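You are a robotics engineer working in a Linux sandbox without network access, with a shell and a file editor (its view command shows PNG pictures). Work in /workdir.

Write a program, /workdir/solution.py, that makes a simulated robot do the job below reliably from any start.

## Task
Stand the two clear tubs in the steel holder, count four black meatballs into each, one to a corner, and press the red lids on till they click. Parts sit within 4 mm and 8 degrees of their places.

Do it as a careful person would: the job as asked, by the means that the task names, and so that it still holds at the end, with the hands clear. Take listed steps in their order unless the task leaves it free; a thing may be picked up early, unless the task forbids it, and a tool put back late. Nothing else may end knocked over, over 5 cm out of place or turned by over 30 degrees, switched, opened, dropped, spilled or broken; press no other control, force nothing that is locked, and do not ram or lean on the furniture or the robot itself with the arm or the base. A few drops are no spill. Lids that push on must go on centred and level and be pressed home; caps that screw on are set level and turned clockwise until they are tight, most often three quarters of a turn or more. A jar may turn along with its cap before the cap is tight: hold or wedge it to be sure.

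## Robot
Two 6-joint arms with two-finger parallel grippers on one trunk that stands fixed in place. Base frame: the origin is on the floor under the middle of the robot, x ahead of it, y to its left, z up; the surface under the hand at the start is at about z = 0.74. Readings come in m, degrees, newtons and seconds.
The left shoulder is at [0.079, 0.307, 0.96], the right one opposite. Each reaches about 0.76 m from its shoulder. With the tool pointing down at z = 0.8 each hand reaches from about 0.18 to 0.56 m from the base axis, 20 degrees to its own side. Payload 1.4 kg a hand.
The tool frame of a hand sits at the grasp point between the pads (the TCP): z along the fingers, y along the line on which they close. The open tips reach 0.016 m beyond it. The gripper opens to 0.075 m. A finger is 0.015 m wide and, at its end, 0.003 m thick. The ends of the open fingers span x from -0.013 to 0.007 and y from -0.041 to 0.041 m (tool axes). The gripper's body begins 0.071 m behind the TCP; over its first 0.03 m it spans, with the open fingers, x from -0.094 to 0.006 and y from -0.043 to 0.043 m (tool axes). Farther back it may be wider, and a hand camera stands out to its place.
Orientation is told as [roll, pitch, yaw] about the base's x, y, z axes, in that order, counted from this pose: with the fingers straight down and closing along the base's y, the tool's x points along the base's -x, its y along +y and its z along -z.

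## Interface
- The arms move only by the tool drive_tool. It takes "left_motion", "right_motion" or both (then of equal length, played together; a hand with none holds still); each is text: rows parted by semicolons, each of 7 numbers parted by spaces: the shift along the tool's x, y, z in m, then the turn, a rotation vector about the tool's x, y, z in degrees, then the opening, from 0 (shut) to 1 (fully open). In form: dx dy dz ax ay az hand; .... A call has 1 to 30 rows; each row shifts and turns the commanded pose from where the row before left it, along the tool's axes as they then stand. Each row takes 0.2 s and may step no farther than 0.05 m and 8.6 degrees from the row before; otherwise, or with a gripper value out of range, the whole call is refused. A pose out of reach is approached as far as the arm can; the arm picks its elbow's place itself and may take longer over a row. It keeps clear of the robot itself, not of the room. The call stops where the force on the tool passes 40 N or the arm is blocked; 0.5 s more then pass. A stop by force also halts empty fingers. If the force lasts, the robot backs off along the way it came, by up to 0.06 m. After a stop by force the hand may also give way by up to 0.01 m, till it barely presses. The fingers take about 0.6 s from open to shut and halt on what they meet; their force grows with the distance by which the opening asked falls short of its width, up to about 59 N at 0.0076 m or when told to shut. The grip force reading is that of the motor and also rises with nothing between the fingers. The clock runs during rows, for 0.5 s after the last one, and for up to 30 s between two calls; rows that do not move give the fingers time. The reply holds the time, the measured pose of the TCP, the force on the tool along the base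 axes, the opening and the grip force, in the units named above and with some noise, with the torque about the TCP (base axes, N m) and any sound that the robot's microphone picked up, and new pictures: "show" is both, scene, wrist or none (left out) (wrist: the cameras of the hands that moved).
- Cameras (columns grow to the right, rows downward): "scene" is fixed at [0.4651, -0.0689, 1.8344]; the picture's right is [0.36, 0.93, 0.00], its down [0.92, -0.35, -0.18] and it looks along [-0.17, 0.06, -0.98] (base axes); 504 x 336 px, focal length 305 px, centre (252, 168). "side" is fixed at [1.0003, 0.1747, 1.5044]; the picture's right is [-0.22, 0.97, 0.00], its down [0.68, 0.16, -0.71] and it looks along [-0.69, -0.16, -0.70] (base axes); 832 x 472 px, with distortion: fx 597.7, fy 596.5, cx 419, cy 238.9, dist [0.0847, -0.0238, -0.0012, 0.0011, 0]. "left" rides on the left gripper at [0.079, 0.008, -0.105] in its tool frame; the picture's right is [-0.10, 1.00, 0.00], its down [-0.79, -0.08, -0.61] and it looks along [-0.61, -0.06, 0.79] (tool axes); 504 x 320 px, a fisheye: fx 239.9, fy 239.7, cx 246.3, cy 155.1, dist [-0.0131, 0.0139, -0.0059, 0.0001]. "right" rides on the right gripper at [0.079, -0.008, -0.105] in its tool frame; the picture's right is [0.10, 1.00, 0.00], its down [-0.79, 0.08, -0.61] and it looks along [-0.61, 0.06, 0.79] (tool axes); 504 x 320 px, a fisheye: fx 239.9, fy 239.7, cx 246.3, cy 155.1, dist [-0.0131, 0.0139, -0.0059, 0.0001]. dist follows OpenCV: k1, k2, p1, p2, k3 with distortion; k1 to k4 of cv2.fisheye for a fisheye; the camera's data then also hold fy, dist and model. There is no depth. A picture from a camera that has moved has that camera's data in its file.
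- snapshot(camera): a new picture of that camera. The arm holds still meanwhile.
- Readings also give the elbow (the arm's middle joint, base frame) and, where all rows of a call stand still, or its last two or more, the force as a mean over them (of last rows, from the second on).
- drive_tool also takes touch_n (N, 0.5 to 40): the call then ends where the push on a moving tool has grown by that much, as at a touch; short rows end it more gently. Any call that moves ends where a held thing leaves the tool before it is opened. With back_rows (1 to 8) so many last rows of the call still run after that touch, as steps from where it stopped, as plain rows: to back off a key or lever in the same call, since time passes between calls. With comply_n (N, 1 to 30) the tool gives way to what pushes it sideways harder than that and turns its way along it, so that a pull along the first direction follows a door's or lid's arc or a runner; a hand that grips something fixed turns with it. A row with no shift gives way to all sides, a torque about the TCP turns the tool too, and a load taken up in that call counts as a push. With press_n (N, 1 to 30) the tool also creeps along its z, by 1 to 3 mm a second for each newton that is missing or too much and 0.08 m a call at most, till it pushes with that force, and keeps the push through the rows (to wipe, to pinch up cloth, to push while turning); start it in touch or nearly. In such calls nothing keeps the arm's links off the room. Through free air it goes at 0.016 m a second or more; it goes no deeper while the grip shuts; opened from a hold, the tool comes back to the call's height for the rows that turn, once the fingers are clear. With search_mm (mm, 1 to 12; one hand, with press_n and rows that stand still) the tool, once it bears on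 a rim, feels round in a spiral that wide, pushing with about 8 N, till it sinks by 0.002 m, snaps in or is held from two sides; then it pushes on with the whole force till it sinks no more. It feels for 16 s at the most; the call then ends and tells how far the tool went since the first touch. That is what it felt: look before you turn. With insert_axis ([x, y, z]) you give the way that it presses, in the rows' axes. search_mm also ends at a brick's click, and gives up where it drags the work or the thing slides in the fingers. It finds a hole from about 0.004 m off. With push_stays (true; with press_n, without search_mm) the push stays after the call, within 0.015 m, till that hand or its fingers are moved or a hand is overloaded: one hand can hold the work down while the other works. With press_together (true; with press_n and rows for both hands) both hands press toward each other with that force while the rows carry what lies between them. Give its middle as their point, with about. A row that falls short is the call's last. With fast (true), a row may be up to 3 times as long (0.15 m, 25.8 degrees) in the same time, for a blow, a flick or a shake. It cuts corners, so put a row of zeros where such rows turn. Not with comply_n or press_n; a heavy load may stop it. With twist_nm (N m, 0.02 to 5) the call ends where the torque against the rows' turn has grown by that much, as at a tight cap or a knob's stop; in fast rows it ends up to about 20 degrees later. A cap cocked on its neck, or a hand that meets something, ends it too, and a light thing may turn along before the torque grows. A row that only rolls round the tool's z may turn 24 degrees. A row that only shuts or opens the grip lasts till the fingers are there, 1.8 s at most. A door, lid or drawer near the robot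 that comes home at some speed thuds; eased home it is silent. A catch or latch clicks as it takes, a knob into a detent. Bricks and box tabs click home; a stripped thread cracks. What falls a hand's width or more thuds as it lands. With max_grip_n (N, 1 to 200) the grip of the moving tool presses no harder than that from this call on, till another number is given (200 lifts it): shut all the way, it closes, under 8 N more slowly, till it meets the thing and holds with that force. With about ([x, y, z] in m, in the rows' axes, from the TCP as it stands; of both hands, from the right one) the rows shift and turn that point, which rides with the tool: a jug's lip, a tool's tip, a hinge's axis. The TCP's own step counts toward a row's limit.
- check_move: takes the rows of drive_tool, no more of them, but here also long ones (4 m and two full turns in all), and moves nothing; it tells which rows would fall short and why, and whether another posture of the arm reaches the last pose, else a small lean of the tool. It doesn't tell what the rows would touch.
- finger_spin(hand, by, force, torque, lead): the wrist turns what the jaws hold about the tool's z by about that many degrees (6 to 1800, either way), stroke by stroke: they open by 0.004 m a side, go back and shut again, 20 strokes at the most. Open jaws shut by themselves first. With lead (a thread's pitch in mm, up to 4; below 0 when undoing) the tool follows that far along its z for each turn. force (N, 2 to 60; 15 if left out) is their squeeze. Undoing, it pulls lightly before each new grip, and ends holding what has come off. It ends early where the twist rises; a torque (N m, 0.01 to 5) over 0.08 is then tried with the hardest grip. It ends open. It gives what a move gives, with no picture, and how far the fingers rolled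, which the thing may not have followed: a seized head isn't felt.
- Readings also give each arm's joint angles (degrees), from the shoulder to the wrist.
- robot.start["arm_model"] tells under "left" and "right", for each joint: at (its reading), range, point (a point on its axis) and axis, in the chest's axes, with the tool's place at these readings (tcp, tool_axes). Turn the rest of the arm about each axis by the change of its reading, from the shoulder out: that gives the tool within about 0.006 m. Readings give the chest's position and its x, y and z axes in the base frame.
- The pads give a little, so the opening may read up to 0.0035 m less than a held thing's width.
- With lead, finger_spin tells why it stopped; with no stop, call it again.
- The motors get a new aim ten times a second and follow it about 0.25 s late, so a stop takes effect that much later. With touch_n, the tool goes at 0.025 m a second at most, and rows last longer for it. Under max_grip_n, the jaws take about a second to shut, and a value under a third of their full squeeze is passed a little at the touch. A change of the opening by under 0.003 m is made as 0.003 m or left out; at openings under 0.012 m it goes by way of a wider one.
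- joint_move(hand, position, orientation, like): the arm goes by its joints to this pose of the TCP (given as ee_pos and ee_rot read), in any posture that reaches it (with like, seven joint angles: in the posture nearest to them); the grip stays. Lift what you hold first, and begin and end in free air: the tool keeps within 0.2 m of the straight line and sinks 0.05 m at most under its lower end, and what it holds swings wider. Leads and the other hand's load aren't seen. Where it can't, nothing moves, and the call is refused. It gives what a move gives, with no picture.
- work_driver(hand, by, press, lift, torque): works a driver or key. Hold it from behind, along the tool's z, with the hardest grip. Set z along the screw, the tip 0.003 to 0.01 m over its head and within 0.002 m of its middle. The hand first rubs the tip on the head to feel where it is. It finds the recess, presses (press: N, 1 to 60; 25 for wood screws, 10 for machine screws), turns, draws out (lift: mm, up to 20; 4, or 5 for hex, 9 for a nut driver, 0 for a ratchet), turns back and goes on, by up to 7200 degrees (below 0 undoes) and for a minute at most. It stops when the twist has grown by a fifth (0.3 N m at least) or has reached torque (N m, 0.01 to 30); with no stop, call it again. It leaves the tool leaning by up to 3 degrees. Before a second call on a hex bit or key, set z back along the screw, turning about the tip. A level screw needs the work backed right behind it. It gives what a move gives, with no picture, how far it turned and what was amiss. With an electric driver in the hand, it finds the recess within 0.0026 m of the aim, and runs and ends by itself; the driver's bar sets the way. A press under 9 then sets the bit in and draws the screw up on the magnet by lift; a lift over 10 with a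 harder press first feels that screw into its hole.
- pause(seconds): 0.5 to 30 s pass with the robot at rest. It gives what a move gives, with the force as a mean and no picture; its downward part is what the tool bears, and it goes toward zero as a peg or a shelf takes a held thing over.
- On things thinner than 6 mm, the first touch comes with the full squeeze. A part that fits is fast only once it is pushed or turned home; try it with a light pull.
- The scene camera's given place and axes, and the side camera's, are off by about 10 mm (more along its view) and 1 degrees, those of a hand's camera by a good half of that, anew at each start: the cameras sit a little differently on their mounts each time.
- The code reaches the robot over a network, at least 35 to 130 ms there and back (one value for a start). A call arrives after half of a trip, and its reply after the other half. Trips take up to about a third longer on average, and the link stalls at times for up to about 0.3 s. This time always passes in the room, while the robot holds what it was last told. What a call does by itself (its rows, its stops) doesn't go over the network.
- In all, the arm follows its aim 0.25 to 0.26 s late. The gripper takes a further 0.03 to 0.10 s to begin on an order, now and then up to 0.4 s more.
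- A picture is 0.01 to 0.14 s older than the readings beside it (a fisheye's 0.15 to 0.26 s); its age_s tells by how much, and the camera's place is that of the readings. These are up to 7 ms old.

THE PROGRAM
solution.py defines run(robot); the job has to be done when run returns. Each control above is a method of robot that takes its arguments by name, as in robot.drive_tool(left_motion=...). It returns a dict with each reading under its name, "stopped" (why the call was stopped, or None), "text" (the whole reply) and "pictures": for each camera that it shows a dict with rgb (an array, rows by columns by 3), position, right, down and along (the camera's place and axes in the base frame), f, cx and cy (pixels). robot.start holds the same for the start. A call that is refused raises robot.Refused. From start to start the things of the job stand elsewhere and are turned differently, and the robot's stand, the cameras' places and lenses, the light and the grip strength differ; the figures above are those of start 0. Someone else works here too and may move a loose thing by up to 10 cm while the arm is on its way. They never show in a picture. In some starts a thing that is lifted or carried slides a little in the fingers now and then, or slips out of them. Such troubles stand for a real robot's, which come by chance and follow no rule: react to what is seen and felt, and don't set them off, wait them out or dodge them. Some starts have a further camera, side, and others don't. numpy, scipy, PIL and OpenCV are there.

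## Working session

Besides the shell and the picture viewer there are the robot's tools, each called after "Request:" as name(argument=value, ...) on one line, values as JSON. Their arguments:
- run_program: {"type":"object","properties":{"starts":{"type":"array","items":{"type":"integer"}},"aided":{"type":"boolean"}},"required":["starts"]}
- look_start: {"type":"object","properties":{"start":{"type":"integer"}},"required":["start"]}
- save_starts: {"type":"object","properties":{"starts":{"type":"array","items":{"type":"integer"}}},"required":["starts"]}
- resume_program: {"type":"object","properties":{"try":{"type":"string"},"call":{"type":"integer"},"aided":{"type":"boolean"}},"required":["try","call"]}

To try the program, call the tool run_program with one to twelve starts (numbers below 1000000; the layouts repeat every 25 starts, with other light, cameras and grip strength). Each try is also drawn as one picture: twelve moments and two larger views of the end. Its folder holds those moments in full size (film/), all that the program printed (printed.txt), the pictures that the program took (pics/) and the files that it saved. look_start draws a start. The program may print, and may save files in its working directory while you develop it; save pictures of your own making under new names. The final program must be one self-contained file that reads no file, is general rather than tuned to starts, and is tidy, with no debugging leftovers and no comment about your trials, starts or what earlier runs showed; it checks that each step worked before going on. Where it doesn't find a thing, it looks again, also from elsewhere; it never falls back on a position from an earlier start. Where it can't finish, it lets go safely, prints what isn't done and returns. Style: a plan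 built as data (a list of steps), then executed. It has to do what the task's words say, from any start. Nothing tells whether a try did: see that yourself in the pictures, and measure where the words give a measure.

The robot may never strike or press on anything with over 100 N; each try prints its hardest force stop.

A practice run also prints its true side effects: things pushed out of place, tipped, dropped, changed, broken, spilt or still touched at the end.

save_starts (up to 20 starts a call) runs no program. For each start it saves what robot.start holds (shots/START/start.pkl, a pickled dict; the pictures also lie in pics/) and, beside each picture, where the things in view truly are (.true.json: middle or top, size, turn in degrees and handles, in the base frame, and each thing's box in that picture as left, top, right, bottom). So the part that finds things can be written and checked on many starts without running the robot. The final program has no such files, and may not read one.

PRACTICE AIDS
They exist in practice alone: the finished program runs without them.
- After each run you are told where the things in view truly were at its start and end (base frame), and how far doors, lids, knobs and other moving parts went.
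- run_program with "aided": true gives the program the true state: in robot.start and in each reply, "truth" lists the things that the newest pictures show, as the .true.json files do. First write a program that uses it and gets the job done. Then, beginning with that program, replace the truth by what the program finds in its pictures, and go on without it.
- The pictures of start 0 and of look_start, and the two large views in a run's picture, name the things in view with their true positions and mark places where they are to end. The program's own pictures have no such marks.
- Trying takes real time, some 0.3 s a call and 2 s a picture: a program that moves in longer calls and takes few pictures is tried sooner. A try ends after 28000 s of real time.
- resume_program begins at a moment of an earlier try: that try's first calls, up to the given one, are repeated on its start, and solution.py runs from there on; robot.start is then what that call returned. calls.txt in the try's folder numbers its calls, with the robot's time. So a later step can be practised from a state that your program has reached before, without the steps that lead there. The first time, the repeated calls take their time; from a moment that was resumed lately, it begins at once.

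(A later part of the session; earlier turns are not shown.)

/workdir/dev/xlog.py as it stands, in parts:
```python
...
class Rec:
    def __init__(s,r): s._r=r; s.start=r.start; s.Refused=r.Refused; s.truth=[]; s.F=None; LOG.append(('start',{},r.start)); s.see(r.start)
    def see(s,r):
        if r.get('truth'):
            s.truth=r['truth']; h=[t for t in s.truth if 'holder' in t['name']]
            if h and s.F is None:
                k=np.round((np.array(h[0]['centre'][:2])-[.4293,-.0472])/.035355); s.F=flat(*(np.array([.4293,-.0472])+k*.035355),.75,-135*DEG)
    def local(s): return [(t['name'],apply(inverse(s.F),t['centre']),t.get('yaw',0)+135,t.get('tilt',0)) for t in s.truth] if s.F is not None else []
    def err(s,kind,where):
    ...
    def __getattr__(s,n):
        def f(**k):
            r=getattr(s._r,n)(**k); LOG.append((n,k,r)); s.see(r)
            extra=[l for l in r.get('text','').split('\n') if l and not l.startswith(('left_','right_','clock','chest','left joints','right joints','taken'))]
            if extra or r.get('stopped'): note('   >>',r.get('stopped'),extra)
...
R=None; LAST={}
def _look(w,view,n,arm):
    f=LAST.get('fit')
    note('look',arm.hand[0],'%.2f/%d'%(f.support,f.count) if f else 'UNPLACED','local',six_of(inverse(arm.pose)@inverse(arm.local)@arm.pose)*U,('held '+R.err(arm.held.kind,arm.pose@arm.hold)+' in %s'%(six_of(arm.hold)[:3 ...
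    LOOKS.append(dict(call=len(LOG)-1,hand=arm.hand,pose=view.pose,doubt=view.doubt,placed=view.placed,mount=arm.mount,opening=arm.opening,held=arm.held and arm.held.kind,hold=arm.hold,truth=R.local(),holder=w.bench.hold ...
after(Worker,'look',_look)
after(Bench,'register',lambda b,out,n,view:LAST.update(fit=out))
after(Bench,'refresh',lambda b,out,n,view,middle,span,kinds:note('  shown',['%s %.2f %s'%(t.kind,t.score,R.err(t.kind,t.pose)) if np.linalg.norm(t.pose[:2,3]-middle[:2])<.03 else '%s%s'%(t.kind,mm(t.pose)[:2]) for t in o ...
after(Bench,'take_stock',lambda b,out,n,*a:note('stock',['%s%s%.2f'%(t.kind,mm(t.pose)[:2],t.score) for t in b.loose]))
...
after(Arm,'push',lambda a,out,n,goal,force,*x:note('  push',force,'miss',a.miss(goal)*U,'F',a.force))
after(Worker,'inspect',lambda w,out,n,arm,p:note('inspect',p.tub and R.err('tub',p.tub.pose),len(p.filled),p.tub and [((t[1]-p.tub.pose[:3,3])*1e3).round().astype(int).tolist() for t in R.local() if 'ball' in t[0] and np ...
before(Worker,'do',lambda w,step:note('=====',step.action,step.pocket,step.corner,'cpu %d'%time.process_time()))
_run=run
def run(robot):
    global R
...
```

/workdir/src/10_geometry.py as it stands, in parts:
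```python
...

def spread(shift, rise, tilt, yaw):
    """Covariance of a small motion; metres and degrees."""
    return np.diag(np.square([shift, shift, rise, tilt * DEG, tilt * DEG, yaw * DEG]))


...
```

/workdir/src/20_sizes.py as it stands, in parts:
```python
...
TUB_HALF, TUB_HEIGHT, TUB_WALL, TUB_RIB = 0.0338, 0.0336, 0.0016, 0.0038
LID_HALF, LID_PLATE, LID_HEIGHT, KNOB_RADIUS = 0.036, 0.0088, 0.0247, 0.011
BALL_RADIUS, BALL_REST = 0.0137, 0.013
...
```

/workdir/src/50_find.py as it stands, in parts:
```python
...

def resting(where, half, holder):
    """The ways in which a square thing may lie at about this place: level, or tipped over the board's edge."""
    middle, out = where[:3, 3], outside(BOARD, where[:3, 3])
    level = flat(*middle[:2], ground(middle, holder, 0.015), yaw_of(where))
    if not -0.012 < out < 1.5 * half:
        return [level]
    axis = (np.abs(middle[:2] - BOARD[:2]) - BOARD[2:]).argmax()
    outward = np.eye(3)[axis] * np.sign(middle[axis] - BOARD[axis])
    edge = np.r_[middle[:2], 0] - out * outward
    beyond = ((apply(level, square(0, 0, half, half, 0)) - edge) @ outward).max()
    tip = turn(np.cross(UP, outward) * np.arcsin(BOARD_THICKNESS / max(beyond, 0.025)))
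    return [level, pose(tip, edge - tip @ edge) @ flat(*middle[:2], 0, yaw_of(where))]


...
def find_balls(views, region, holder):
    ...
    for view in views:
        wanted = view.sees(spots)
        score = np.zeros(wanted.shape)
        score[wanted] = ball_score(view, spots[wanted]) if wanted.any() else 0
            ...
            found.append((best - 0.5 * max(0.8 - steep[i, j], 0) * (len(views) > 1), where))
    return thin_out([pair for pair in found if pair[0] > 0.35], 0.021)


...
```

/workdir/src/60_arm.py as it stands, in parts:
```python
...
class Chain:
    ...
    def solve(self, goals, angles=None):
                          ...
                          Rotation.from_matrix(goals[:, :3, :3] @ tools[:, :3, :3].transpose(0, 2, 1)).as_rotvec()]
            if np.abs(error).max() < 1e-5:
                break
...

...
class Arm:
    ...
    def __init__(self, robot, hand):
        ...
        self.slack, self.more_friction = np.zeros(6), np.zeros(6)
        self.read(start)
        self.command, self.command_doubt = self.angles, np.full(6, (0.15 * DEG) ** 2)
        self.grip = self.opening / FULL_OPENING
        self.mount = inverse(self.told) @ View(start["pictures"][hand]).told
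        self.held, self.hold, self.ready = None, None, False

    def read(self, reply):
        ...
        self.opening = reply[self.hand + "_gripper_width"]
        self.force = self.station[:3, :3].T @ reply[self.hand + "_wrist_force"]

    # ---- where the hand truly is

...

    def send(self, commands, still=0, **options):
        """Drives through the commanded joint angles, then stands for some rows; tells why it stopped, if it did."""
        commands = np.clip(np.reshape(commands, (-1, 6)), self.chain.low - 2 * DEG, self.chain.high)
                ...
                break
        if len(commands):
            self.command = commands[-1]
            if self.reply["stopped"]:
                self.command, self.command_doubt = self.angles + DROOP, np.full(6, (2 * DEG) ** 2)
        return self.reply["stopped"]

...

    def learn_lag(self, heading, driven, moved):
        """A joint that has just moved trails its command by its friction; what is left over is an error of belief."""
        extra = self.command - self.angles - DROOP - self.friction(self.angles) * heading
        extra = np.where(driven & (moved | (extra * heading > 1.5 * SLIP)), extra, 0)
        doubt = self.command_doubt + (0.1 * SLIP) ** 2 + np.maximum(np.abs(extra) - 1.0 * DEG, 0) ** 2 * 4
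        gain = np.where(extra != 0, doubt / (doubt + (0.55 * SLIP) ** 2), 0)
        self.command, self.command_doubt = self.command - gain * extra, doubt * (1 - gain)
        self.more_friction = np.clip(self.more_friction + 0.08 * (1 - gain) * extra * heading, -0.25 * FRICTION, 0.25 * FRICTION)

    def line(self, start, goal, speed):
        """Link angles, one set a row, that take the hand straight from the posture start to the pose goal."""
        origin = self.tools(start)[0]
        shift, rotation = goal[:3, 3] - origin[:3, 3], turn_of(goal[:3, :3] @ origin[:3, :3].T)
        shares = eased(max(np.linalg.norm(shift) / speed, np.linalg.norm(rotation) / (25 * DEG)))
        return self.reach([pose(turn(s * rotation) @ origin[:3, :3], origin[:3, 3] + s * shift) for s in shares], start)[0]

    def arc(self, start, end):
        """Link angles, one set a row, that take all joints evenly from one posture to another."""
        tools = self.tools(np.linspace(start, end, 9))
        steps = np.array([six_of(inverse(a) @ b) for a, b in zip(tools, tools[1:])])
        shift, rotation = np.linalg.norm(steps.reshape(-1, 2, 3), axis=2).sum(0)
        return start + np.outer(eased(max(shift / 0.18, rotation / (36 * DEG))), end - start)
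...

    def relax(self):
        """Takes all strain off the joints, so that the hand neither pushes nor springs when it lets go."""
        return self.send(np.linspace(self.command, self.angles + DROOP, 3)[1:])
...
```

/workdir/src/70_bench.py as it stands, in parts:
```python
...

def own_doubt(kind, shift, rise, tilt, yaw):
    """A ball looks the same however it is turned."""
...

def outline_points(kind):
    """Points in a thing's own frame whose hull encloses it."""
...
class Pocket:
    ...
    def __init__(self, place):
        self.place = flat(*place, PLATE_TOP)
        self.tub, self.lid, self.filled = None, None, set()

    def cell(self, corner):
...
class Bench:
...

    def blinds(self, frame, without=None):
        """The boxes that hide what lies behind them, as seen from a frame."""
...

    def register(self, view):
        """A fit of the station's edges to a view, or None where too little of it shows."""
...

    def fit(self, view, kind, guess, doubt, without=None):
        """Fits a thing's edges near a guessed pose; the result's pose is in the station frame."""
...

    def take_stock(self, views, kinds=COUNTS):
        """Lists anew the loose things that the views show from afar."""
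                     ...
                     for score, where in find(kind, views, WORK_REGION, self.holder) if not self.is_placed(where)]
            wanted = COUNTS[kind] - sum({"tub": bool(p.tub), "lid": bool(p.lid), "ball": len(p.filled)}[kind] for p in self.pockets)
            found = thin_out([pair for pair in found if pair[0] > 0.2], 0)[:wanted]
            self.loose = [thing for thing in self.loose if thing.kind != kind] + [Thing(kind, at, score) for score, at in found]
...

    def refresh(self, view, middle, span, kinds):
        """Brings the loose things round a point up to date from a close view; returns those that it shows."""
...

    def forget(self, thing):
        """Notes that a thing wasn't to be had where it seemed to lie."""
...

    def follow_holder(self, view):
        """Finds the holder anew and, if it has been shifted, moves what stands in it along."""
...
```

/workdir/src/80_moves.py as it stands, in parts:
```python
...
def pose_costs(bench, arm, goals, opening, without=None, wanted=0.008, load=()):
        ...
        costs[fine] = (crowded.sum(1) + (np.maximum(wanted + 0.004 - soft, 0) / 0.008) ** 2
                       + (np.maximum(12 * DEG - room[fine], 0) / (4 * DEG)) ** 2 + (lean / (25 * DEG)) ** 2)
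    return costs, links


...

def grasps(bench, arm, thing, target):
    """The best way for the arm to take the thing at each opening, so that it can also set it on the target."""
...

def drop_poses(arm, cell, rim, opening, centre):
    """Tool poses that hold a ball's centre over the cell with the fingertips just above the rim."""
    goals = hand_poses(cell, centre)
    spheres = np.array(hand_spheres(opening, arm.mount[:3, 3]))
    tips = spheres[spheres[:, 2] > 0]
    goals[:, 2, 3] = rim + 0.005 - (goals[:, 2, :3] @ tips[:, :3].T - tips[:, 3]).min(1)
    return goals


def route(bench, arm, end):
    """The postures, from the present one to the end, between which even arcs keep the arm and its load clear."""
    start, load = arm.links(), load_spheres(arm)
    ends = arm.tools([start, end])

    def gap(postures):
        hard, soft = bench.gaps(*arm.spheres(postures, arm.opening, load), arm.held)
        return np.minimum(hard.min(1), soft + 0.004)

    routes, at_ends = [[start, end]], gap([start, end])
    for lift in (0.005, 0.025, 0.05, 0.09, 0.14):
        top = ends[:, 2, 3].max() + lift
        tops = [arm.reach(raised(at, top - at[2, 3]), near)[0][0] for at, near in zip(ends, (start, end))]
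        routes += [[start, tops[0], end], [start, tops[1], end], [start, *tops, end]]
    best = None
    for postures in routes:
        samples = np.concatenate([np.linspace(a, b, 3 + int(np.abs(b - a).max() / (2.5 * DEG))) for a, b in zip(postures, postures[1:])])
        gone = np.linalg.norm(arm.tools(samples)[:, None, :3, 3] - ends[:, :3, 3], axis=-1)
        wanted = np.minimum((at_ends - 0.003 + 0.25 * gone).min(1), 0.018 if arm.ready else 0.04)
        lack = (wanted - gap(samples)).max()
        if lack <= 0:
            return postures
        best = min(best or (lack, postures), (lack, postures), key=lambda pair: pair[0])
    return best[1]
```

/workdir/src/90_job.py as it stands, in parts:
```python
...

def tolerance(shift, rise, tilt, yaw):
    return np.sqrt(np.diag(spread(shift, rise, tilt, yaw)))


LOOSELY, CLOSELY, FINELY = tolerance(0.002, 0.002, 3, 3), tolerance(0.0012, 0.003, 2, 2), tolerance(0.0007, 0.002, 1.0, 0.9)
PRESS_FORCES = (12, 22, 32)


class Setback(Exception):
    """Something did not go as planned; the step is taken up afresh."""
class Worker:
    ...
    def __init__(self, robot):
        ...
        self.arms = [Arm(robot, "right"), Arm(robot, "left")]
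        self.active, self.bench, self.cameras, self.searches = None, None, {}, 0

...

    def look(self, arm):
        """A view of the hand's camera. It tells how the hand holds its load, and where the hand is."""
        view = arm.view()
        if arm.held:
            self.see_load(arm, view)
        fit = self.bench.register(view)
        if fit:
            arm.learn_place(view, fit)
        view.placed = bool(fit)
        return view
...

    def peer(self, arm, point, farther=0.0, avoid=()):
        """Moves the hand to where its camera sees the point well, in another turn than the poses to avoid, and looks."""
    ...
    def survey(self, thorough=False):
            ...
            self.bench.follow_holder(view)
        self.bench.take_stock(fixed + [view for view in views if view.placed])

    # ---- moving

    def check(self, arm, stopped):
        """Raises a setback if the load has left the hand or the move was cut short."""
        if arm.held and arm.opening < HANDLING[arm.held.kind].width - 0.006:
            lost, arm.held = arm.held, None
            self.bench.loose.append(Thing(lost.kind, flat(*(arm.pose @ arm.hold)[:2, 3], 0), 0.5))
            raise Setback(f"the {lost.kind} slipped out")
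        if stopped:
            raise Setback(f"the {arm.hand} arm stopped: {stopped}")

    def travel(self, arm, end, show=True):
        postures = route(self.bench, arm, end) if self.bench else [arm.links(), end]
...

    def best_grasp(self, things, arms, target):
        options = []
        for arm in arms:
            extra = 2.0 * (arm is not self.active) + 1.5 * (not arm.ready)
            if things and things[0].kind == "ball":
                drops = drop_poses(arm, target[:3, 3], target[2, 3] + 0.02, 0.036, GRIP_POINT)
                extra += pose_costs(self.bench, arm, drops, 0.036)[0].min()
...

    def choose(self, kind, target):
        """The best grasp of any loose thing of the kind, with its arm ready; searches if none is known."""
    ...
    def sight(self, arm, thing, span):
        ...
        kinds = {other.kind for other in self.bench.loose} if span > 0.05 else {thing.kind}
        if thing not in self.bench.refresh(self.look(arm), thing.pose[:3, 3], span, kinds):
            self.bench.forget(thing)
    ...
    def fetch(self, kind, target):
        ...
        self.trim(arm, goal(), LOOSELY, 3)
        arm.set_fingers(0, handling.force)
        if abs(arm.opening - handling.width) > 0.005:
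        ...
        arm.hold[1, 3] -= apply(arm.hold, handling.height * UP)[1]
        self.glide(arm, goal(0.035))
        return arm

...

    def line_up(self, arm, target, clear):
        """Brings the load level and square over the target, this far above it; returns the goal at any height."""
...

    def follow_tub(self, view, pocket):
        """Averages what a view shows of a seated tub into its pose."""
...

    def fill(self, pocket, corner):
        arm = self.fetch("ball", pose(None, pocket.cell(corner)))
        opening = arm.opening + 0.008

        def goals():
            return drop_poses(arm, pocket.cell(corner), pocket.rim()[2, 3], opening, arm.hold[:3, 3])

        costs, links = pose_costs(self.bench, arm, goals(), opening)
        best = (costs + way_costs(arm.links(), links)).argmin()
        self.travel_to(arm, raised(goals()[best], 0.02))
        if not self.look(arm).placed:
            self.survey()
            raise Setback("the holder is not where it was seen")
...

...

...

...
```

```bash
cd /workdir; cp -r src /tmp/src_008; python - <<'E'
import re
def sub(f,a,b,n=1):
    s=open(f).read(); assert s.count(a)>=1,(f,a); assert n==0 or s.count(a)==n,(f,a,s.count(a)); open(f,'w').write(s.replace(a,b))
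def between(f,a,b,new):
    s=open(f).read(); i=s.index(a); j=s.index(b,i) if b else len(s); open(f,'w').write(s[:i]+new+s[j:])

# ---- arm
f='src/60_arm.py'
sub(f,"""        self.read(start)
        self.command, self.command_doubt = self.angles, np.full(6, (0.15 * DEG) ** 2)
""","""        self.clicked = False
        self.read(start)
        self.reset_command(0.15 * DEG)
""")
sub(f,"self.held, self.hold, self.ready = None, None, False","self.held, self.hold, self.taken_at, self.ready = None, None, None, False")
sub(f,"""        self.force = self.station[:3, :3].T @ reply[self.hand + "_wrist_force"]
""","""        self.force = self.station[:3, :3].T @ reply[self.hand + "_wrist_force"]
        self.clicked |= any(sound in str(reply.get("heard")) for sound in ("click", "snap"))
""")
sub(f,"""    def send(self, commands, still=0, **options):
""","""    def command_slopes(self):
        \"\"\"How each joint moves the commanded pose: about the TCP, and as a small motion of the base frame.\"\"\"
        tools, slopes, _ = self.chain.forward(self.command)
        return slopes[0], carry_over(pose(None, tools[0, :3, 3]))

    def reset_command(self, doubt):
        \"\"\"The robot's commanded pose is never told; at the start and after a stop it is about the measured one.\"\"\"
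        self.command = self.angles
        slopes, about = self.command_slopes()
        self.command_doubt = about @ slopes @ slopes.T @ about.T * doubt ** 2

    def send(self, commands, still=0, **options):
""")
sub(f,"""        if len(commands):
            self.command = commands[-1]
            if self.reply["stopped"]:
                self.command, self.command_doubt = self.angles + DROOP, np.full(6, (2 * DEG) ** 2)
""","""        if len(commands):
            self.command = commands[-1]
        if "press_n" in options or self.reply["stopped"] and len(commands):
            self.reset_command(1.5 * DEG)
""")
between(f,"    def learn_lag","    def line(",'''    def learn_lag(self, heading, driven, moved):
        """A joint that has just moved trails its command by its friction; what is left over is an error of belief."""
        extra = self.command - self.angles - DROOP - self.friction(self.angles) * heading
        used = driven & (moved | (extra * heading > 1.5 * SLIP))
        slopes, about = self.command_slopes()
        shift = slopes @ (extra * used)
        sudden = max(np.linalg.norm(shift[:3]) / 0.012, np.linalg.norm(shift[3:]) / (3 * DEG)) > 1
        doubt = self.command_doubt + about @ (spread(0.0002, 0.0002, 0.03, 0.03) + sudden * np.outer(shift, shift)) @ about.T
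        to_joints = np.linalg.solve(slopes.T @ slopes + 1e-5 * np.eye(6), slopes.T)
        noise = np.diag((0.55 * SLIP) ** 2 + np.maximum(np.abs(extra) - 1.5 * SLIP, 0) ** 2 * (not sudden))
        noise += to_joints @ spread(0.0007, 0.0007, 0, 0) @ to_joints.T
        to_joints = to_joints @ np.linalg.inv(about)
        seen = to_joints[used]
        gain = doubt @ seen.T @ np.linalg.inv(seen @ doubt @ seen.T + noise[used][:, used])
        wrong = gain @ extra[used]
        self.command = self.chain.solve(nudge(-wrong) @ self.chain.forward(self.command)[0], self.command)[0][0]
        self.command_doubt = doubt - gain @ seen @ doubt
        left = np.clip(extra - to_joints @ wrong, -2 * SLIP, 2 * SLIP) * used
        self.more_friction = np.clip(self.more_friction + 0.08 * left * heading, -0.25 * FRICTION, 0.25 * FRICTION)

''')
sub(f,"""    def relax(self):
""","""    def press(self, force):
        \"\"\"Lets the robot itself bear straight down with this force for a while.\"\"\"
        return self.send([], 15, press_n=force, insert_axis=(-self.told[2, :3]).tolist())

    def relax(self):
""")
sub(f,"if np.abs(error).max() < 1e-5:","if np.abs(error).max() < 2e-6:")

# ---- find
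f='src/50_find.py'
sub(f,"""        wanted = view.sees(spots)
""","""        wanted = view.sees(spots) & (np.abs(outside(BOARD, spots) - 0.006) > 0.003)
""")
sub(f,"return thin_out([pair for pair in found if pair[0] > 0.35], 0.021)","return thin_out([pair for pair in found if pair[0] > 0.35], 0.005)")
sub(f,'''def resting(where, half, holder):
    """The ways in which a square thing may lie at about this place: level, or tipped over the board's edge."""
    middle, out = where[:3, 3], outside(BOARD, where[:3, 3])
    level = flat(*middle[:2], ground(middle, holder, 0.015), yaw_of(where))
    if not -0.012 < out < 1.5 * half:
        return [level]
''','''def resting(where, half, holder):
    """(pose, doubt) of each way in which a square thing may lie at about this place.

    It lies level, or askew on the holder or the tray, or tipped over the board's edge.
    """
    middle, out = where[:3, 3], outside(BOARD, where[:3, 3])
    level, doubt = flat(*middle[:2], ground(middle, holder, 0.015), yaw_of(where)), spread(0.005, 0.0007, 0.5, 4)
    ways, corners = [(level, doubt)], apply(level, square(0, 0, half, half, 0))
    if min(outside(PLATE, apply(inverse(holder), corners)).min(), outside(TRAY, corners).min()) < -0.003:
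        ways.append((flat(*middle[:2], 0.013, yaw_of(where)), spread(0.006, 0.005, 8, 5)))
    if not -0.012 < out < 1.5 * half:
        return ways
''')
sub(f,"beyond = ((apply(level, square(0, 0, half, half, 0)) - edge) @ outward).max()","beyond = ((corners - edge) @ outward).max()")
sub(f,"    return [level, pose(tip, edge - tip @ edge) @ flat(*middle[:2], 0, yaw_of(where))]","    return ways + [(pose(tip, edge - tip @ edge) @ flat(*middle[:2], 0, yaw_of(where)), doubt)]")

# ---- bench
f='src/70_bench.py'
between(f,"def own_doubt","def outline_points","")
between(f,"    def blinds","    def register",'''    def blinds(self, frame, kinds=("lid", "ball"), without=None):
        """The boxes of the holder and of things of these kinds, which hide what lies behind them, as seen from a frame."""
        boxes = holder_boxes(self.holder) + [box for thing in self.things(without) if thing.kind in kinds for box in thing.boxes()]
        return [(inverse(frame) @ at, low, high) for at, low, high in boxes]

''')
between(f,"    def fit(self","    def take_stock",'''    def fit(self, view, kind, guess, doubt):
        """Fits a thing's edges near a guessed pose; the result's pose is in the station frame."""
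        fit = fit_edges(view, EDGES[kind], inverse(view.pose) @ guess, doubt, self.blinds(guess, ()), tries=30)
        return fit._replace(pose=view.pose @ fit.pose)

    def fit_loose(self, view, kind, where):
        """The best fit of a thing that lies at about this place in any of the ways it can."""
        if kind == "ball":
            return self.fit(view, kind, where, spread(0.003, 0.0005, 0.01, 0.01))
        fits = [self.fit(view, kind, guess, doubt + doubt_at(view, guess))
                for guess, doubt in resting(where, HALF_SIZES[kind], self.holder)]
        return max(fits, key=lambda fit: fit.support * min(fit.count, 8))

''')
sub(f,"found = thin_out([pair for pair in found if pair[0] > 0.2], 0)[:wanted]","found = thin_out([pair for pair in found if pair[0] > 0.2], 1.5 * HALF_SIZES[kind])[:wanted]")
between(f,"    def refresh","    def forget",'''    def refresh(self, view, target, span, kinds):
        """Brings the loose things round a target up to date from a close view; returns those that it shows."""
        middle, shown = target.pose[:3, 3], []
        for kind in kinds:
            half, known = HALF_SIZES[kind], [thing for thing in self.loose if thing.kind == kind]
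            found = [(score + 0.25 * any(distance(thing.pose, where) < 0.6 * half for thing in known), score, where)
                     for score, where in find(kind, [view], (*middle[:2], span), self.holder) if not self.is_placed(where)]
            for _, score, where in sorted(found, key=lambda entry: -entry[0])[:2 * COUNTS[kind]]:
                ray = unit(where[:3, 3] - view.eye)
                gaps = [np.linalg.norm(np.cross(thing.pose[:3, 3] - view.eye, ray)) for thing in known]
                thing = known[np.argmin(gaps)] if min(gaps, default=1) < 1.2 * half else Thing(kind, where, 0)
                if thing in shown:
                    continue
                fit = self.fit_loose(view, kind, where)
                if fit.count >= 4 and fit.support > SURE[kind] and score + fit.support > (1.0 if thing in known else 1.25):
                    if thing is target or -ray[2] > 0.62:
                        thing.pose, thing.score = fit.pose, 1 + fit.support
                        if thing not in known:
                            known.append(thing)
                            self.loose.append(thing)
                    shown.append(thing)
        for thing in list(self.loose):
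            points = apply(thing.pose, outline_points(thing.kind))
            if (thing.kind in kinds and thing not in shown and distance(thing.pose, target.pose) < 0.8 * span
                    and view.sees(points).all() and not hidden(points[-1], view.eye, self.blinds(np.eye(4), without=thing))):
                thing.score -= 0.4
                if thing.score < 0.3:
                    self.loose.remove(thing)
        return shown

''')
sub(f,"""        self.tub, self.lid, self.filled = None, None, set()
""","""        self.tub, self.lid, self.balls = None, None, {}
""")
sub(f,"len(p.filled)","len(p.balls)")

# ---- moves
f='src/80_moves.py'
sub(f,"""                       + (np.maximum(12 * DEG - room[fine], 0) / (4 * DEG)) ** 2 + (lean / (25 * DEG)) ** 2)
""","""                       + (np.maximum(12 * DEG - room[fine], 0) / (4 * DEG)) ** 2 + (lean / (25 * DEG)) ** 2
                       + (np.maximum(arm.chain.low[2] + 18 * DEG - links[fine, 2], 0) / (8 * DEG)) ** 2)
""")
between(f,"def grasps(","def route(",'''def drop_poses(arm, cell, rim, opening, centre):
    """Tool poses that hold a ball's centre over the cell with the fingertips just above the rim."""
    goals = hand_poses(cell, centre)
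    spheres = np.array(hand_spheres(opening, arm.mount[:3, 3]))
    tips = spheres[spheres[:, 2] > 0]
    goals[:, 2, 3] = rim + 0.004 - (goals[:, 2, :3] @ tips[:, :3].T - tips[:, 3]).min(1)
    return goals


def tipping_cost(angle):
    """A ball that comes down tipped from the side it lay on rolls off its place."""
    return 12 * np.tanh((angle / (14 * DEG)) ** 2)


def drop_costs(bench, arm, cell):
    """For each pitch at which a ball is taken: how awkward it is to drop it into the cell."""
    goals = drop_poses(arm, cell, cell[2] - TUB_WALL - BALL_REST + TUB_HEIGHT, 0.036, GRIP_POINT)
    costs = pose_costs(bench, arm, goals, 0.036, wanted=0.004)[0].reshape(-1, len(PITCHES)).min(0)
    return (costs + tipping_cost(PITCHES[:, None] - PITCHES)).min(1)


def grasps(bench, arm, things, target):
    """The best way for the arm to take each of the things at each opening, so that it can also set it on the target."""
    kind = things[0].kind
    handling = HANDLING[kind]
    holds = hand_poses(handling.height * UP, GRIP_POINT, handling.turns)
    later = np.tile(drop_costs(bench, arm, target[:3, 3]), handling.turns) if kind == "ball" else 0
    for thing in things:
        above = arm.reach(raised(thing.pose @ holds, HOVER))[1] > 0
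        for opening in handling.openings:
            costs, links = pose_costs(bench, arm, thing.pose @ holds, opening, thing)
            costs = np.where(above, costs + later + way_costs(arm.links(), links), np.inf) + (opening < handling.openings[0])
            fine = np.isfinite(costs)
            if kind != "ball" and fine.any():
                ends, there = zip(*(pose_costs(bench, arm, end @ holds[fine], opening, thing) for end in quarters(target)))
                costs[fine] += np.min(np.array(ends) + way_costs(links[fine], np.array(there)), axis=0)
            yield Grasp(costs.min() + 8 * max(0.85 - thing.score, 0), arm, thing, holds[costs.argmin()], opening)


''')
sub('src/20_sizes.py',"LID_HALF, LID_PLATE, LID_HEIGHT, KNOB_RADIUS = 0.036, 0.0088, 0.0247, 0.011","LID_HALF, LID_PLATE, LID_HEIGHT, LID_SKIRT, KNOB_RADIUS = 0.036, 0.0088, 0.0247, 0.007, 0.011")
E
cd dev; python - <<'E'
from core import *
class R: start=data.start(16)
A=Arm(R,'right'); print(np.degrees(A.chain.low),np.degrees(A.chain.high))
E
```

```text
[-148.    -88.     21.77  -88.      2.   -118.  ] [173. 118. 175.  88. 178. 118.]
```

```bash
cd /workdir; python - <<'E'
def sub(f,a,b,n=1):
    s=open(f).read(); assert s.count(a)>=1,(f,a); assert n==0 or s.count(a)==n,(f,a,s.count(a)); open(f,'w').write(s.replace(a,b))
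def between(f,a,b,new):
    s=open(f).read(); i=s.index(a); j=s.index(b,i) if b else len(s); open(f,'w').write(s[:i]+new+s[j:])
sub('src/60_arm.py',"self.held, self.hold, self.taken_at, self.ready = None, None, None, False","self.held, self.hold, self.ready = None, None, False")
f='src/90_job.py'
sub(f,"PRESS_FORCES = (12, 22, 32)\n","""PRESS_FORCES, HARDEST_PRESS = (12, 22), 29

# How far a held thing may be from where it is thought to be: level across the fingers, along their closing line
# and upward, then turned about these three axes.
JUST_GRIPPED = np.array([0.002, 0.0005, 0.0005, 0.5 * DEG, 0.5 * DEG, 2 * DEG])
HELD_STILL = np.array([0.0005, 0.0003, 0.0005, 0.3 * DEG, 0.4 * DEG, 0.4 * DEG])
SLID = np.array([0.002, 0.0005, 0.004, 1 * DEG, 5 * DEG, 4 * DEG])
""")
sub(f,"self.active, self.bench, self.cameras, self.searches = None, None, {}, 0","self.active, self.bench, self.cameras, self.searches, self.in_doubt = None, None, {}, 0, False")
between(f,"    def look(","    def peer(",'''    def look(self, arm, plays=(HELD_STILL, SLID)):
        """A view of the hand's camera. It tells how the hand holds its load, and where the hand is."""
        view = arm.view()
        if arm.held:
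            self.see_load(arm, view, plays)
        fit = self.bench.register(view)
        if fit:
            arm.learn_place(view, fit)
        view.placed = bool(fit)
        return view

    def see_load(self, arm, view, plays):
        """Fits the held thing to the view, allowing it more play only if that fits clearly better."""
        kind, seen, up = arm.held.kind, inverse(arm.mount) @ arm.hold, arm.pose[2, :3]
        level = pose(proper([np.cross([0, 1, 0], up), [0, 1, 0], up]), apply(arm.hold, HANDLING[kind].height * UP))
        to_thing, needed = carry_over(inverse(arm.hold) @ level), SURE[kind] - 0.05
        for play in plays:
            sizes = play * np.repeat([1, 0.01 if kind == "ball" else 1], 3)
            fit = fit_edges(view, EDGES[kind], seen, to_thing @ np.diag(sizes ** 2) @ to_thing.T, tries=30)
            if fit.count >= 3 and fit.support > needed:
                arm.hold, needed = arm.mount @ fit.pose, fit.support + 0.08
        if kind != "tub":
            cover(view, view.free, apply(inverse(arm.mount) @ arm.hold, outline_points(kind)))

''')
sub(f,"""        self.bench.take_stock(fixed + [view for view in views if view.placed])
""","""        self.bench.take_stock(fixed + [view for view in views if view.placed])

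    def take_bearings(self):
        \"\"\"After a mishap: looks anew at the whole bench and into the open pockets.\"\"\"
        arm, self.in_doubt = self.active, False
        self.survey()
        if arm and not arm.held:
            self.take_turn(arm)
            for pocket in self.bench.pockets:
                if not pocket.lid:
                    self.inspect(arm, pocket)
""")
between(f,"    def check(","    def travel(",'''    def mishap(self, text):
        self.in_doubt = True
        return Setback(text)

    def check(self, arm, stopped):
        """Raises a setback if the load has left the hand or the move was cut short."""
        if arm.held and arm.opening < HANDLING[arm.held.kind].width - 0.006:
            lost, arm.held = arm.held, None
            raise self.mishap(f"the {lost.kind} slipped out")
        if stopped:
            raise self.mishap(f"the {arm.hand} arm {stopped}")

''')
between(f,"    def best_grasp(","    def choose(",'''    def best_grasp(self, things, arms, target):
        options = [grasp._replace(cost=grasp.cost + 2.0 * (arm is not self.active) + 1.5 * (not arm.ready))
                   for arm in arms if things for grasp in grasps(self.bench, arm, things, target)]
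        return min((grasp for grasp in options if grasp.cost < 80), key=lambda grasp: grasp.cost, default=None)

''')
sub(f,"self.bench.refresh(self.look(arm), thing.pose[:3, 3], span, kinds)","self.bench.refresh(self.look(arm), thing, span, kinds)")
sub(f,"""            if arm.held:
                self.take_turn(arm)
                return arm
""","""            if arm.held:
                self.take_turn(arm)
                if arm.held.kind == kind:
                    return arm
                self.put_back(arm)
""")
sub(f,"arm.set_fingers(0, handling.force)","arm.set_fingers(0, handling.force, show=\"wrist\")")
sub(f,"""        self.glide(arm, goal(0.035))
""","""        self.look(arm, [JUST_GRIPPED])
        self.glide(arm, goal(0.035))
""")
between(f,"    def line_up(","    def follow_tub(",'''    def bring(self, arm, goal, within):
        """Brings the load to the tool pose that goal() gives for the present hold, by turns looking and correcting."""
        self.travel_to(arm, raised(goal(), 0.02))
        if not self.look(arm).placed:
            raise self.mishap("the holder is not where it was seen")
        self.glide(arm, goal(), 0.06, show=True)
        for _ in range(4):
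            self.look(arm)
            near = np.abs(arm.miss(goal()) / within).max() < 2.5
            if self.trim(arm, goal(), within) and near:
                break

    def pick_pose(self, arm, goals, opening, extra=0.0, wanted=0.008):
        """Which of these tool poses suits best to set the load down from; puts the load back if none will do."""
        costs, links = pose_costs(self.bench, arm, goals, opening, wanted=wanted)
        costs += extra + way_costs(arm.links(), links)
        if not costs.min() < 120:
            self.put_back(arm)
            raise Setback("the place is out of reach with this grip")
        return costs.argmin()

    def line_up(self, arm, target, clear):
        """Brings the load level and square over the target, this far above it; returns the goal at any height."""
        ends = quarters(target)
        end = ends[self.pick_pose(arm, ends @ inverse(arm.hold), HANDLING[arm.held.kind].openings[0])]

        def goal(height=clear):
            return raised(end @ inverse(arm.hold), height)

        self.bring(arm, goal, FINELY)
        return goal

    def let_go(self, arm, opening, rise=0.03):
        thing, arm.held = arm.held, None
        thing.pose = arm.pose @ arm.hold
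        arm.set_fingers(opening)
        self.glide(arm, raised(arm.pose, rise), 0.06)
        return thing

    def put_back(self, arm):
        """Sets the load down where it was taken from."""
        goal = arm.held.pose @ inverse(arm.hold)
        self.travel_to(arm, raised(goal, 0.035))
        self.look(arm)
        self.glide(arm, goal, 0.04, free=False)
        self.bench.loose.append(self.let_go(arm, HANDLING[arm.held.kind].openings[-1]))

    def seat(self, pocket):
        arm = self.fetch("tub", self.bench.seat(pocket))
        goal = self.line_up(arm, self.bench.seat(pocket), POCKET_RIM - PLATE_TOP + 0.003)
        self.glide(arm, goal(0.001), 0.03, show=True)
        self.look(arm)
        if apply(arm.pose @ arm.hold, square(0, 0, TUB_HALF, TUB_HALF, 0))[:, 2].max() > POCKET_RIM - 0.003:
            self.glide(arm, raised(goal(), 0.01))
            raise Setback("the tub caught on the holder")
        self.let_go(arm, FULL_OPENING)
        self.inspect(arm, pocket)
        if not pocket.tub:
            raise self.mishap("the tub does not stand in the holder")

    def inspect(self, arm, pocket):
        """Looks into a pocket: whether a tub stands there, and how, and which of its corners hold a ball."""
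        seat, poses = self.bench.seat(pocket), []
        for _ in range(3):
            view = self.peer(arm, apply(seat, [0, 0, 0.015]), 0, poses)
            poses.append(arm.pose)
            if view.placed:
                self.bench.see_pocket(view, pocket)
                if pocket.tub:
                    return

''')
between(f,"    def follow_tub(",None,'''    def fill(self, pocket, corner):
        arm = self.fetch("ball", pose(None, pocket.cell(corner)))
        opening = arm.opening + 0.008

        def goals():
            return drop_poses(arm, pocket.cell(0.975 * np.array(corner)), pocket.rim()[2, 3], opening, arm.hold[:3, 3])

        tipped = np.arccos(np.clip((goals() @ arm.hold)[:, 2, 2], -1, 1))
        best = self.pick_pose(arm, goals(), opening, tipping_cost(tipped), 0.004)
        self.bring(arm, lambda: goals()[best], tolerance(0.0009, 0.002, 3, 4))
        self.let_go(arm, opening, 0.015)
        self.inspect(arm, pocket)

    def close(self, pocket):
        arm = self.fetch("lid", pocket.rim())
        goal = self.line_up(arm, pocket.rim(), 0.005)
        arm.clicked, stopped = False, None
        self.glide(arm, goal(0), 0.03, free=False)
        for force in PRESS_FORCES:
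            if not arm.clicked and not stopped:
                stopped = arm.push(goal(0), -force * UP)
        if not arm.clicked:
            arm.press(HARDEST_PRESS)
        arm.relax()
        self.check(arm, None)
        if not arm.clicked:
            self.glide(arm, goal(0.02))
            raise Setback("the lid did not click")
        pocket.lid = arm.held
        self.let_go(arm, HANDLING["lid"].openings[0])

    # ---- the plan

    def find_bench(self):
        """Parks both arms and finds the station with the fixed cameras or, failing that, from high up with a hand's."""
        for arm in self.arms:
            self.park(arm)
        self.fixed_views()
        for (arm, side), (x, y) in itertools.product(zip(self.arms, (-1, 1)), ((0.34, 0.2), (0.42, 0.1), (0.34, 0.05))):
            if not self.bench:
                if self.active not in (None, arm):
                    self.park(self.active)
                self.active = arm
                self.travel_to(arm, pose(turn([0, -15 * DEG, 0]) @ TOOL_DOWN, (x, side * y, 0.98)))
                self.find_station(arm.view())
        if not self.bench:
            raise Setback("the holder is not found")
        self.survey()

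    def state(self, step):
        """Whether the step is done, and whether what it builds on is."""
        if step.action == "find_bench" or not self.bench:
            return bool(self.bench), step.action == "find_bench"
        pocket = self.bench.pockets[step.pocket]
        return {"seat": (pocket.tub, True), "fill": (step.corner in pocket.balls, pocket.tub and not pocket.lid),
                "close": (pocket.lid, len(pocket.balls) == len(CORNERS))}[step.action]

    def do(self, step):
        for _ in range(ATTEMPTS):
            try:
                if self.in_doubt and self.bench:
                    self.take_bearings()
                done, due = self.state(step)
                if done or not due:
                    return
                arguments = [] if step.pocket is None else [self.bench.pockets[step.pocket]]
                getattr(self, step.action)(*arguments, *[step.corner] * bool(step.corner))
            except (Setback, self.robot.Refused) as setback:
                print(f"{step.text}: {setback}")

    def withdraw(self):
        """Puts down whatever is still held and takes the hands clear."""
        for _ in range(3):
            try:
                for arm in self.arms:
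                    if arm.held:
                        self.take_turn(arm)
                        self.put_back(arm)
                return self.take_turn(None)
            except (Setback, self.robot.Refused) as setback:
                print(f"withdraw: {setback}")


Step = namedtuple("Step", "text action pocket corner", defaults=(None, None))
PLAN = ([Step("find the things", "find_bench")]
        + [Step(f"stand tub {k + 1} in the holder", "seat", k) for k in (0, 1)]
        + [Step(f"put ball {n + 1} into tub {k + 1}", "fill", k, corner) for k in (0, 1) for n, corner in enumerate(CORNERS)]
        + [Step(f"press the lid onto tub {k + 1}", "close", k) for k in (0, 1)])
ATTEMPTS = 7


def run(robot):
    worker = Worker(robot)
    for step in PLAN:
        worker.do(step)
    worker.withdraw()
    for step in PLAN:
        if not worker.state(step)[0]:
            print("not done:", step.text)
''')
f='src/70_bench.py'
sub(f,"    def follow_holder(",'''    def see_pocket(self, view, pocket):
        """Takes from a close view whether a tub stands in the pocket, how it stands, and where its balls lie."""
        seat = self.seat(pocket)
        if not pocket.tub:
            fit = self.fit(view, "tub", seat, spread(0.0015, 0.003, 3, 2))
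            off = six_of(inverse(seat) @ fit.pose)
            if fit.support < SURE["tub"] - 0.05 or np.abs(off / tolerance(0.004, 0.004, 5, 6)).max() > 1:
                return
            pocket.tub = Thing("tub", seat @ flat(*off[:2], 0, off[5]), 2.0)
        fit = self.fit(view, "tub", pocket.tub.pose, spread(0.001, 0.0003, 0.2, 1.0))
        if fit.support > SURE["tub"] - 0.1:
            off = (six_of(inverse(seat) @ fit.pose) + six_of(inverse(seat) @ pocket.tub.pose)) / 2
            pocket.tub.pose = seat @ flat(*off[:2], 0, off[5])
        for corner in CORNERS:
            score, where = best_ball(view, pocket.cell(corner), 0.005)
            if score > 0.3:
                pocket.balls[corner] = apply(inverse(pocket.tub.pose), where[:3, 3])[:2] - corner
        self.loose = [thing for thing in self.loose if not self.is_placed(thing.pose)]

    def follow_holder(''')
sub('src/90_job.py','''def tolerance(shift, rise, tilt, yaw):
    return np.sqrt(np.diag(spread(shift, rise, tilt, yaw)))


''','')
sub('src/10_geometry.py','''def spread(shift, rise, tilt, yaw):
    """Covariance of a small motion; metres and degrees."""
    return np.diag(np.square([shift, shift, rise, tilt * DEG, tilt * DEG, yaw * DEG]))
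''','''def tolerance(shift, rise, tilt, yaw):
    """The sizes of a small motion, given in metres and degrees."""
    return np.array([shift, shift, rise, tilt * DEG, tilt * DEG, yaw * DEG])


def spread(shift, rise, tilt, yaw):
    """The covariance of a small motion of about these sizes."""
    return np.diag(tolerance(shift, rise, tilt, yaw) ** 2)
''')
f='dev/xlog.py'
sub(f,"lambda b,out,n,view,middle,span,kinds:note('  shown',['%s %.2f %s'%(t.kind,t.score,R.err(t.kind,t.pose)) if np.linalg.norm(t.pose[:2,3]-middle[:2])<.03 else","lambda b,out,n,view,target,span,kinds:note('  shown',['%s %.2f %s'%(t.kind,t.score,R.err(t.kind,t.pose)) if t is target else")
sub(f,"def _look(w,view,n,arm):","def _look(w,view,n,arm,*a):")
sub(f,"len(p.filled),","{k:(v*1e3).round(1).tolist() for k,v in enumerate(p.balls.values())},")
sub(f,"step.action,step.pocket,step.corner,'cpu","step.text,'cpu")
sub(f,"'chest','left joints'","'chest','stops so far','left joints'")
sub(f,"holder=w.bench.holder,","holder=w.bench.holder,tool=arm.pose,tubs=[p.tub and p.tub.pose for p in w.bench.pockets],")
s=open(f).read()
s=s.replace("    def see(s,r):\n        if r.get('truth'):\n","""    def see(s,r):
        if r.get('truth'):
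            s.watch(r['truth'])
""").replace("    def local(s)","""    def watch(s,T):
        old=getattr(s,'seen',{}); s.seen=old
        for t in T:
            if 'holder' in t['name'] or 'shirt' in t['name'] or 'board' in t['name']:
                o=old.get(t['name']); c=np.array(t['centre'])
                if o is None or np.abs(o-c).max()>.0025:
                    old[t['name']]=c
                    if o is not None: note('MOVED',t['name'],(c-o)*1e3,t.get('yaw'))
    def local(s)""")
s=s.replace("_run=run\n","""after(Arm,'press',lambda a,out,n,force:note('  press',force,out,'F',a.force))
_run=run
""")
open(f,'w').write(s)
E
dev/mk dev/xlog.py; cat > dev/t_plan.py <<'E'
from core import *
from lay import station
def setup(i):
    class R: start=data.start(i)
    W=Worker(R); F=station(i); B=W.bench=Bench(F)
    for a in W.arms: a.station=F; a.angles=PARKED.copy(); a.ready=True
    for t in data.truth(i):
        for k,n,dz in(('tub','portion',.0168),('lid','lid',.0123),('ball','ball',0)):
            if n in t['name']:
                c=apply(inverse(F),t['centre']); B.loose.append(Thing(k,flat(*c[:2],c[2]-dz,0 if k=='ball' else (t['yaw']+135)*DEG),2))
    return W,B
def txt(g):
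    if not g: return 'NONE'
    t=g.thing.pose@g.hold; return '%s%.0f/%d'%(g.arm.hand[0],g.cost-2,np.arccos(min(1,-t[2,2]))/DEG)
if __name__=='__main__':
  for i in map(int,sys.argv[1:]):
    W,B=setup(i); out=[]
    for p in B.pockets:
        g=W.best_grasp([t for t in B.loose if t.kind=='tub'],W.arms,B.seat(p)); out.append(txt(g)); B.loose.remove(g.thing if g else [t for t in B.loose if t.kind=='tub'][0]); p.tub=Thing('tub',B.seat(p),2)
    out.append('|')
    for p in B.pockets:
        for c in CORNERS:
            g=W.best_grasp([t for t in B.loose if t.kind=='ball'],W.arms,pose(None,p.cell(c))); out.append(txt(g))
            if g: B.loose.remove(g.thing)
    out.append('|')
    for p in B.pockets:
        g=W.best_grasp([t for t in B.loose if t.kind=='lid'],W.arms,p.rim()); out.append(txt(g))
        if g: B.loose.remove(g.thing); p.lid=Thing('lid',p.rim(),2)
    print(i,*out,flush=True)
E
cd dev; export OMP_NUM_THREADS=1; time (python t_plan.py $(seq 0 12) > /tmp/p1 2>&1 & python t_plan.py $(seq 13 24) > /tmp/p2 2>&1; wait); cat /tmp/p1 /tmp/p2
```

```text
0 r4/0 r3/0 | r1/0 r1/0 r2/0 r2/0 r2/10 l3/19 r5/27 r9/41 | r3/10 r2/0
1 r4/0 l4/0 | r1/0 r1/0 r1/0 r1/0 r2/0 r5/27 r5/19 r8/41 | r2/10 r2/0
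2 l4/0 r3/0 | r1/0 r1/0 r1/0 r1/0 r2/0 r2/10 r3/19 r14/35 | r2/10 r2/0
3 r3/0 r3/0 | r1/0 r1/0 r1/0 r1/0 r1/0 r2/0 r2/0 r4/19 | r2/0 r2/0
4 r3/0 r4/0 | r1/0 r1/0 r1/0 r1/0 r2/0 r3/19 r3/19 r6/27 | r2/0 r2/0
5 r3/0 r4/0 | r1/0 r1/0 r1/0 r1/0 r2/10 r3/19 l4/19 r8/41 | r2/0 r2/0
6 r3/0 r3/0 | r1/0 r1/0 l1/0 r1/0 r1/0 r1/0 l2/0 r3/0 | r2/0 r2/10
7 r3/0 l4/0 | r1/0 r1/0 r1/0 r1/0 r2/0 r2/10 r2/0 r5/27 | r2/0 r2/10
8 r4/0 r3/0 | r2/10 r1/0 r2/10 r2/0 r3/19 r4/10 r6/35 l10/41 | r3/0 r2/0
9 r3/0 l4/0 | r1/0 l1/0 l1/0 r1/0 r1/0 r2/0 r4/27 l5/27 | r2/10 r2/0
10 r4/0 r5/0 | r2/10 r1/0 r3/10 r2/10 r3/19 r7/35 l11/50 r18/41 | r2/0 r2/0
11 l5/10 r3/0 | l3/19 l1/0 r6/35 r4/27 r5/27 r34/27 NONE NONE | l3/19 r2/10
12 r3/0 r4/0 | r1/0 r1/0 r1/0 r1/0 r2/10 r3/19 r5/19 r7/35 | r2/0 r2/10
13 l8/27 r4/0 | r6/35 r4/27 l4/27 r4/27 r5/27 l4/10 l6/35 r28/35 | l5/27 r2/0
14 r3/0 r3/0 | r1/0 r1/0 r1/0 r1/0 r3/19 r3/19 r4/10 r5/27 | r2/0 r2/0
15 l4/0 r3/0 | l3/19 r1/0 r3/19 r3/10 l4/19 r6/27 r66/41 NONE | l3/0 r1/0
16 r4/0 l4/0 | r1/0 r1/0 l1/0 r1/0 r1/0 l2/0 r3/19 r4/19 | r2/10 r2/0
17 r4/0 l4/0 | r1/0 r1/0 r1/0 r1/0 r2/0 l5/27 r6/27 r7/35 | r2/10 r2/0
18 r3/0 r3/0 | r1/0 r2/0 r2/10 r2/10 r2/0 r3/10 r5/27 r7/27 | r2/0 r2/0
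19 r4/0 l4/0 | r1/0 r1/0 r2/0 l2/0 r2/10 r2/10 l3/19 r4/27 | r2/10 r2/0
20 r3/0 r3/0 | r1/0 r1/0 r2/10 r2/10 r3/10 r3/19 r6/27 r15/41 | r2/0 r2/0
21 r4/0 r7/19 | r1/0 r1/0 r1/0 r2/0 r2/10 l3/10 r5/27 r9/41 | r2/0 r2/0
22 r4/0 r3/0 | r1/0 r1/0 r1/0 r2/0 r3/19 r2/0 r4/27 l5/27 | r2/0 r2/0
23 r4/0 r3/0 | r2/10 r1/0 r2/0 r2/10 r4/10 r4/27 r60/46 NONE | r3/0 r2/0
24 r3/0 l4/0 | r1/0 r1/0 r1/0 r1/0 r1/0 r3/0 l4/19 r5/19 | r2/0 r2/10
real	5m52.906s
user	11m11.088s
sys	0m1.863s
```

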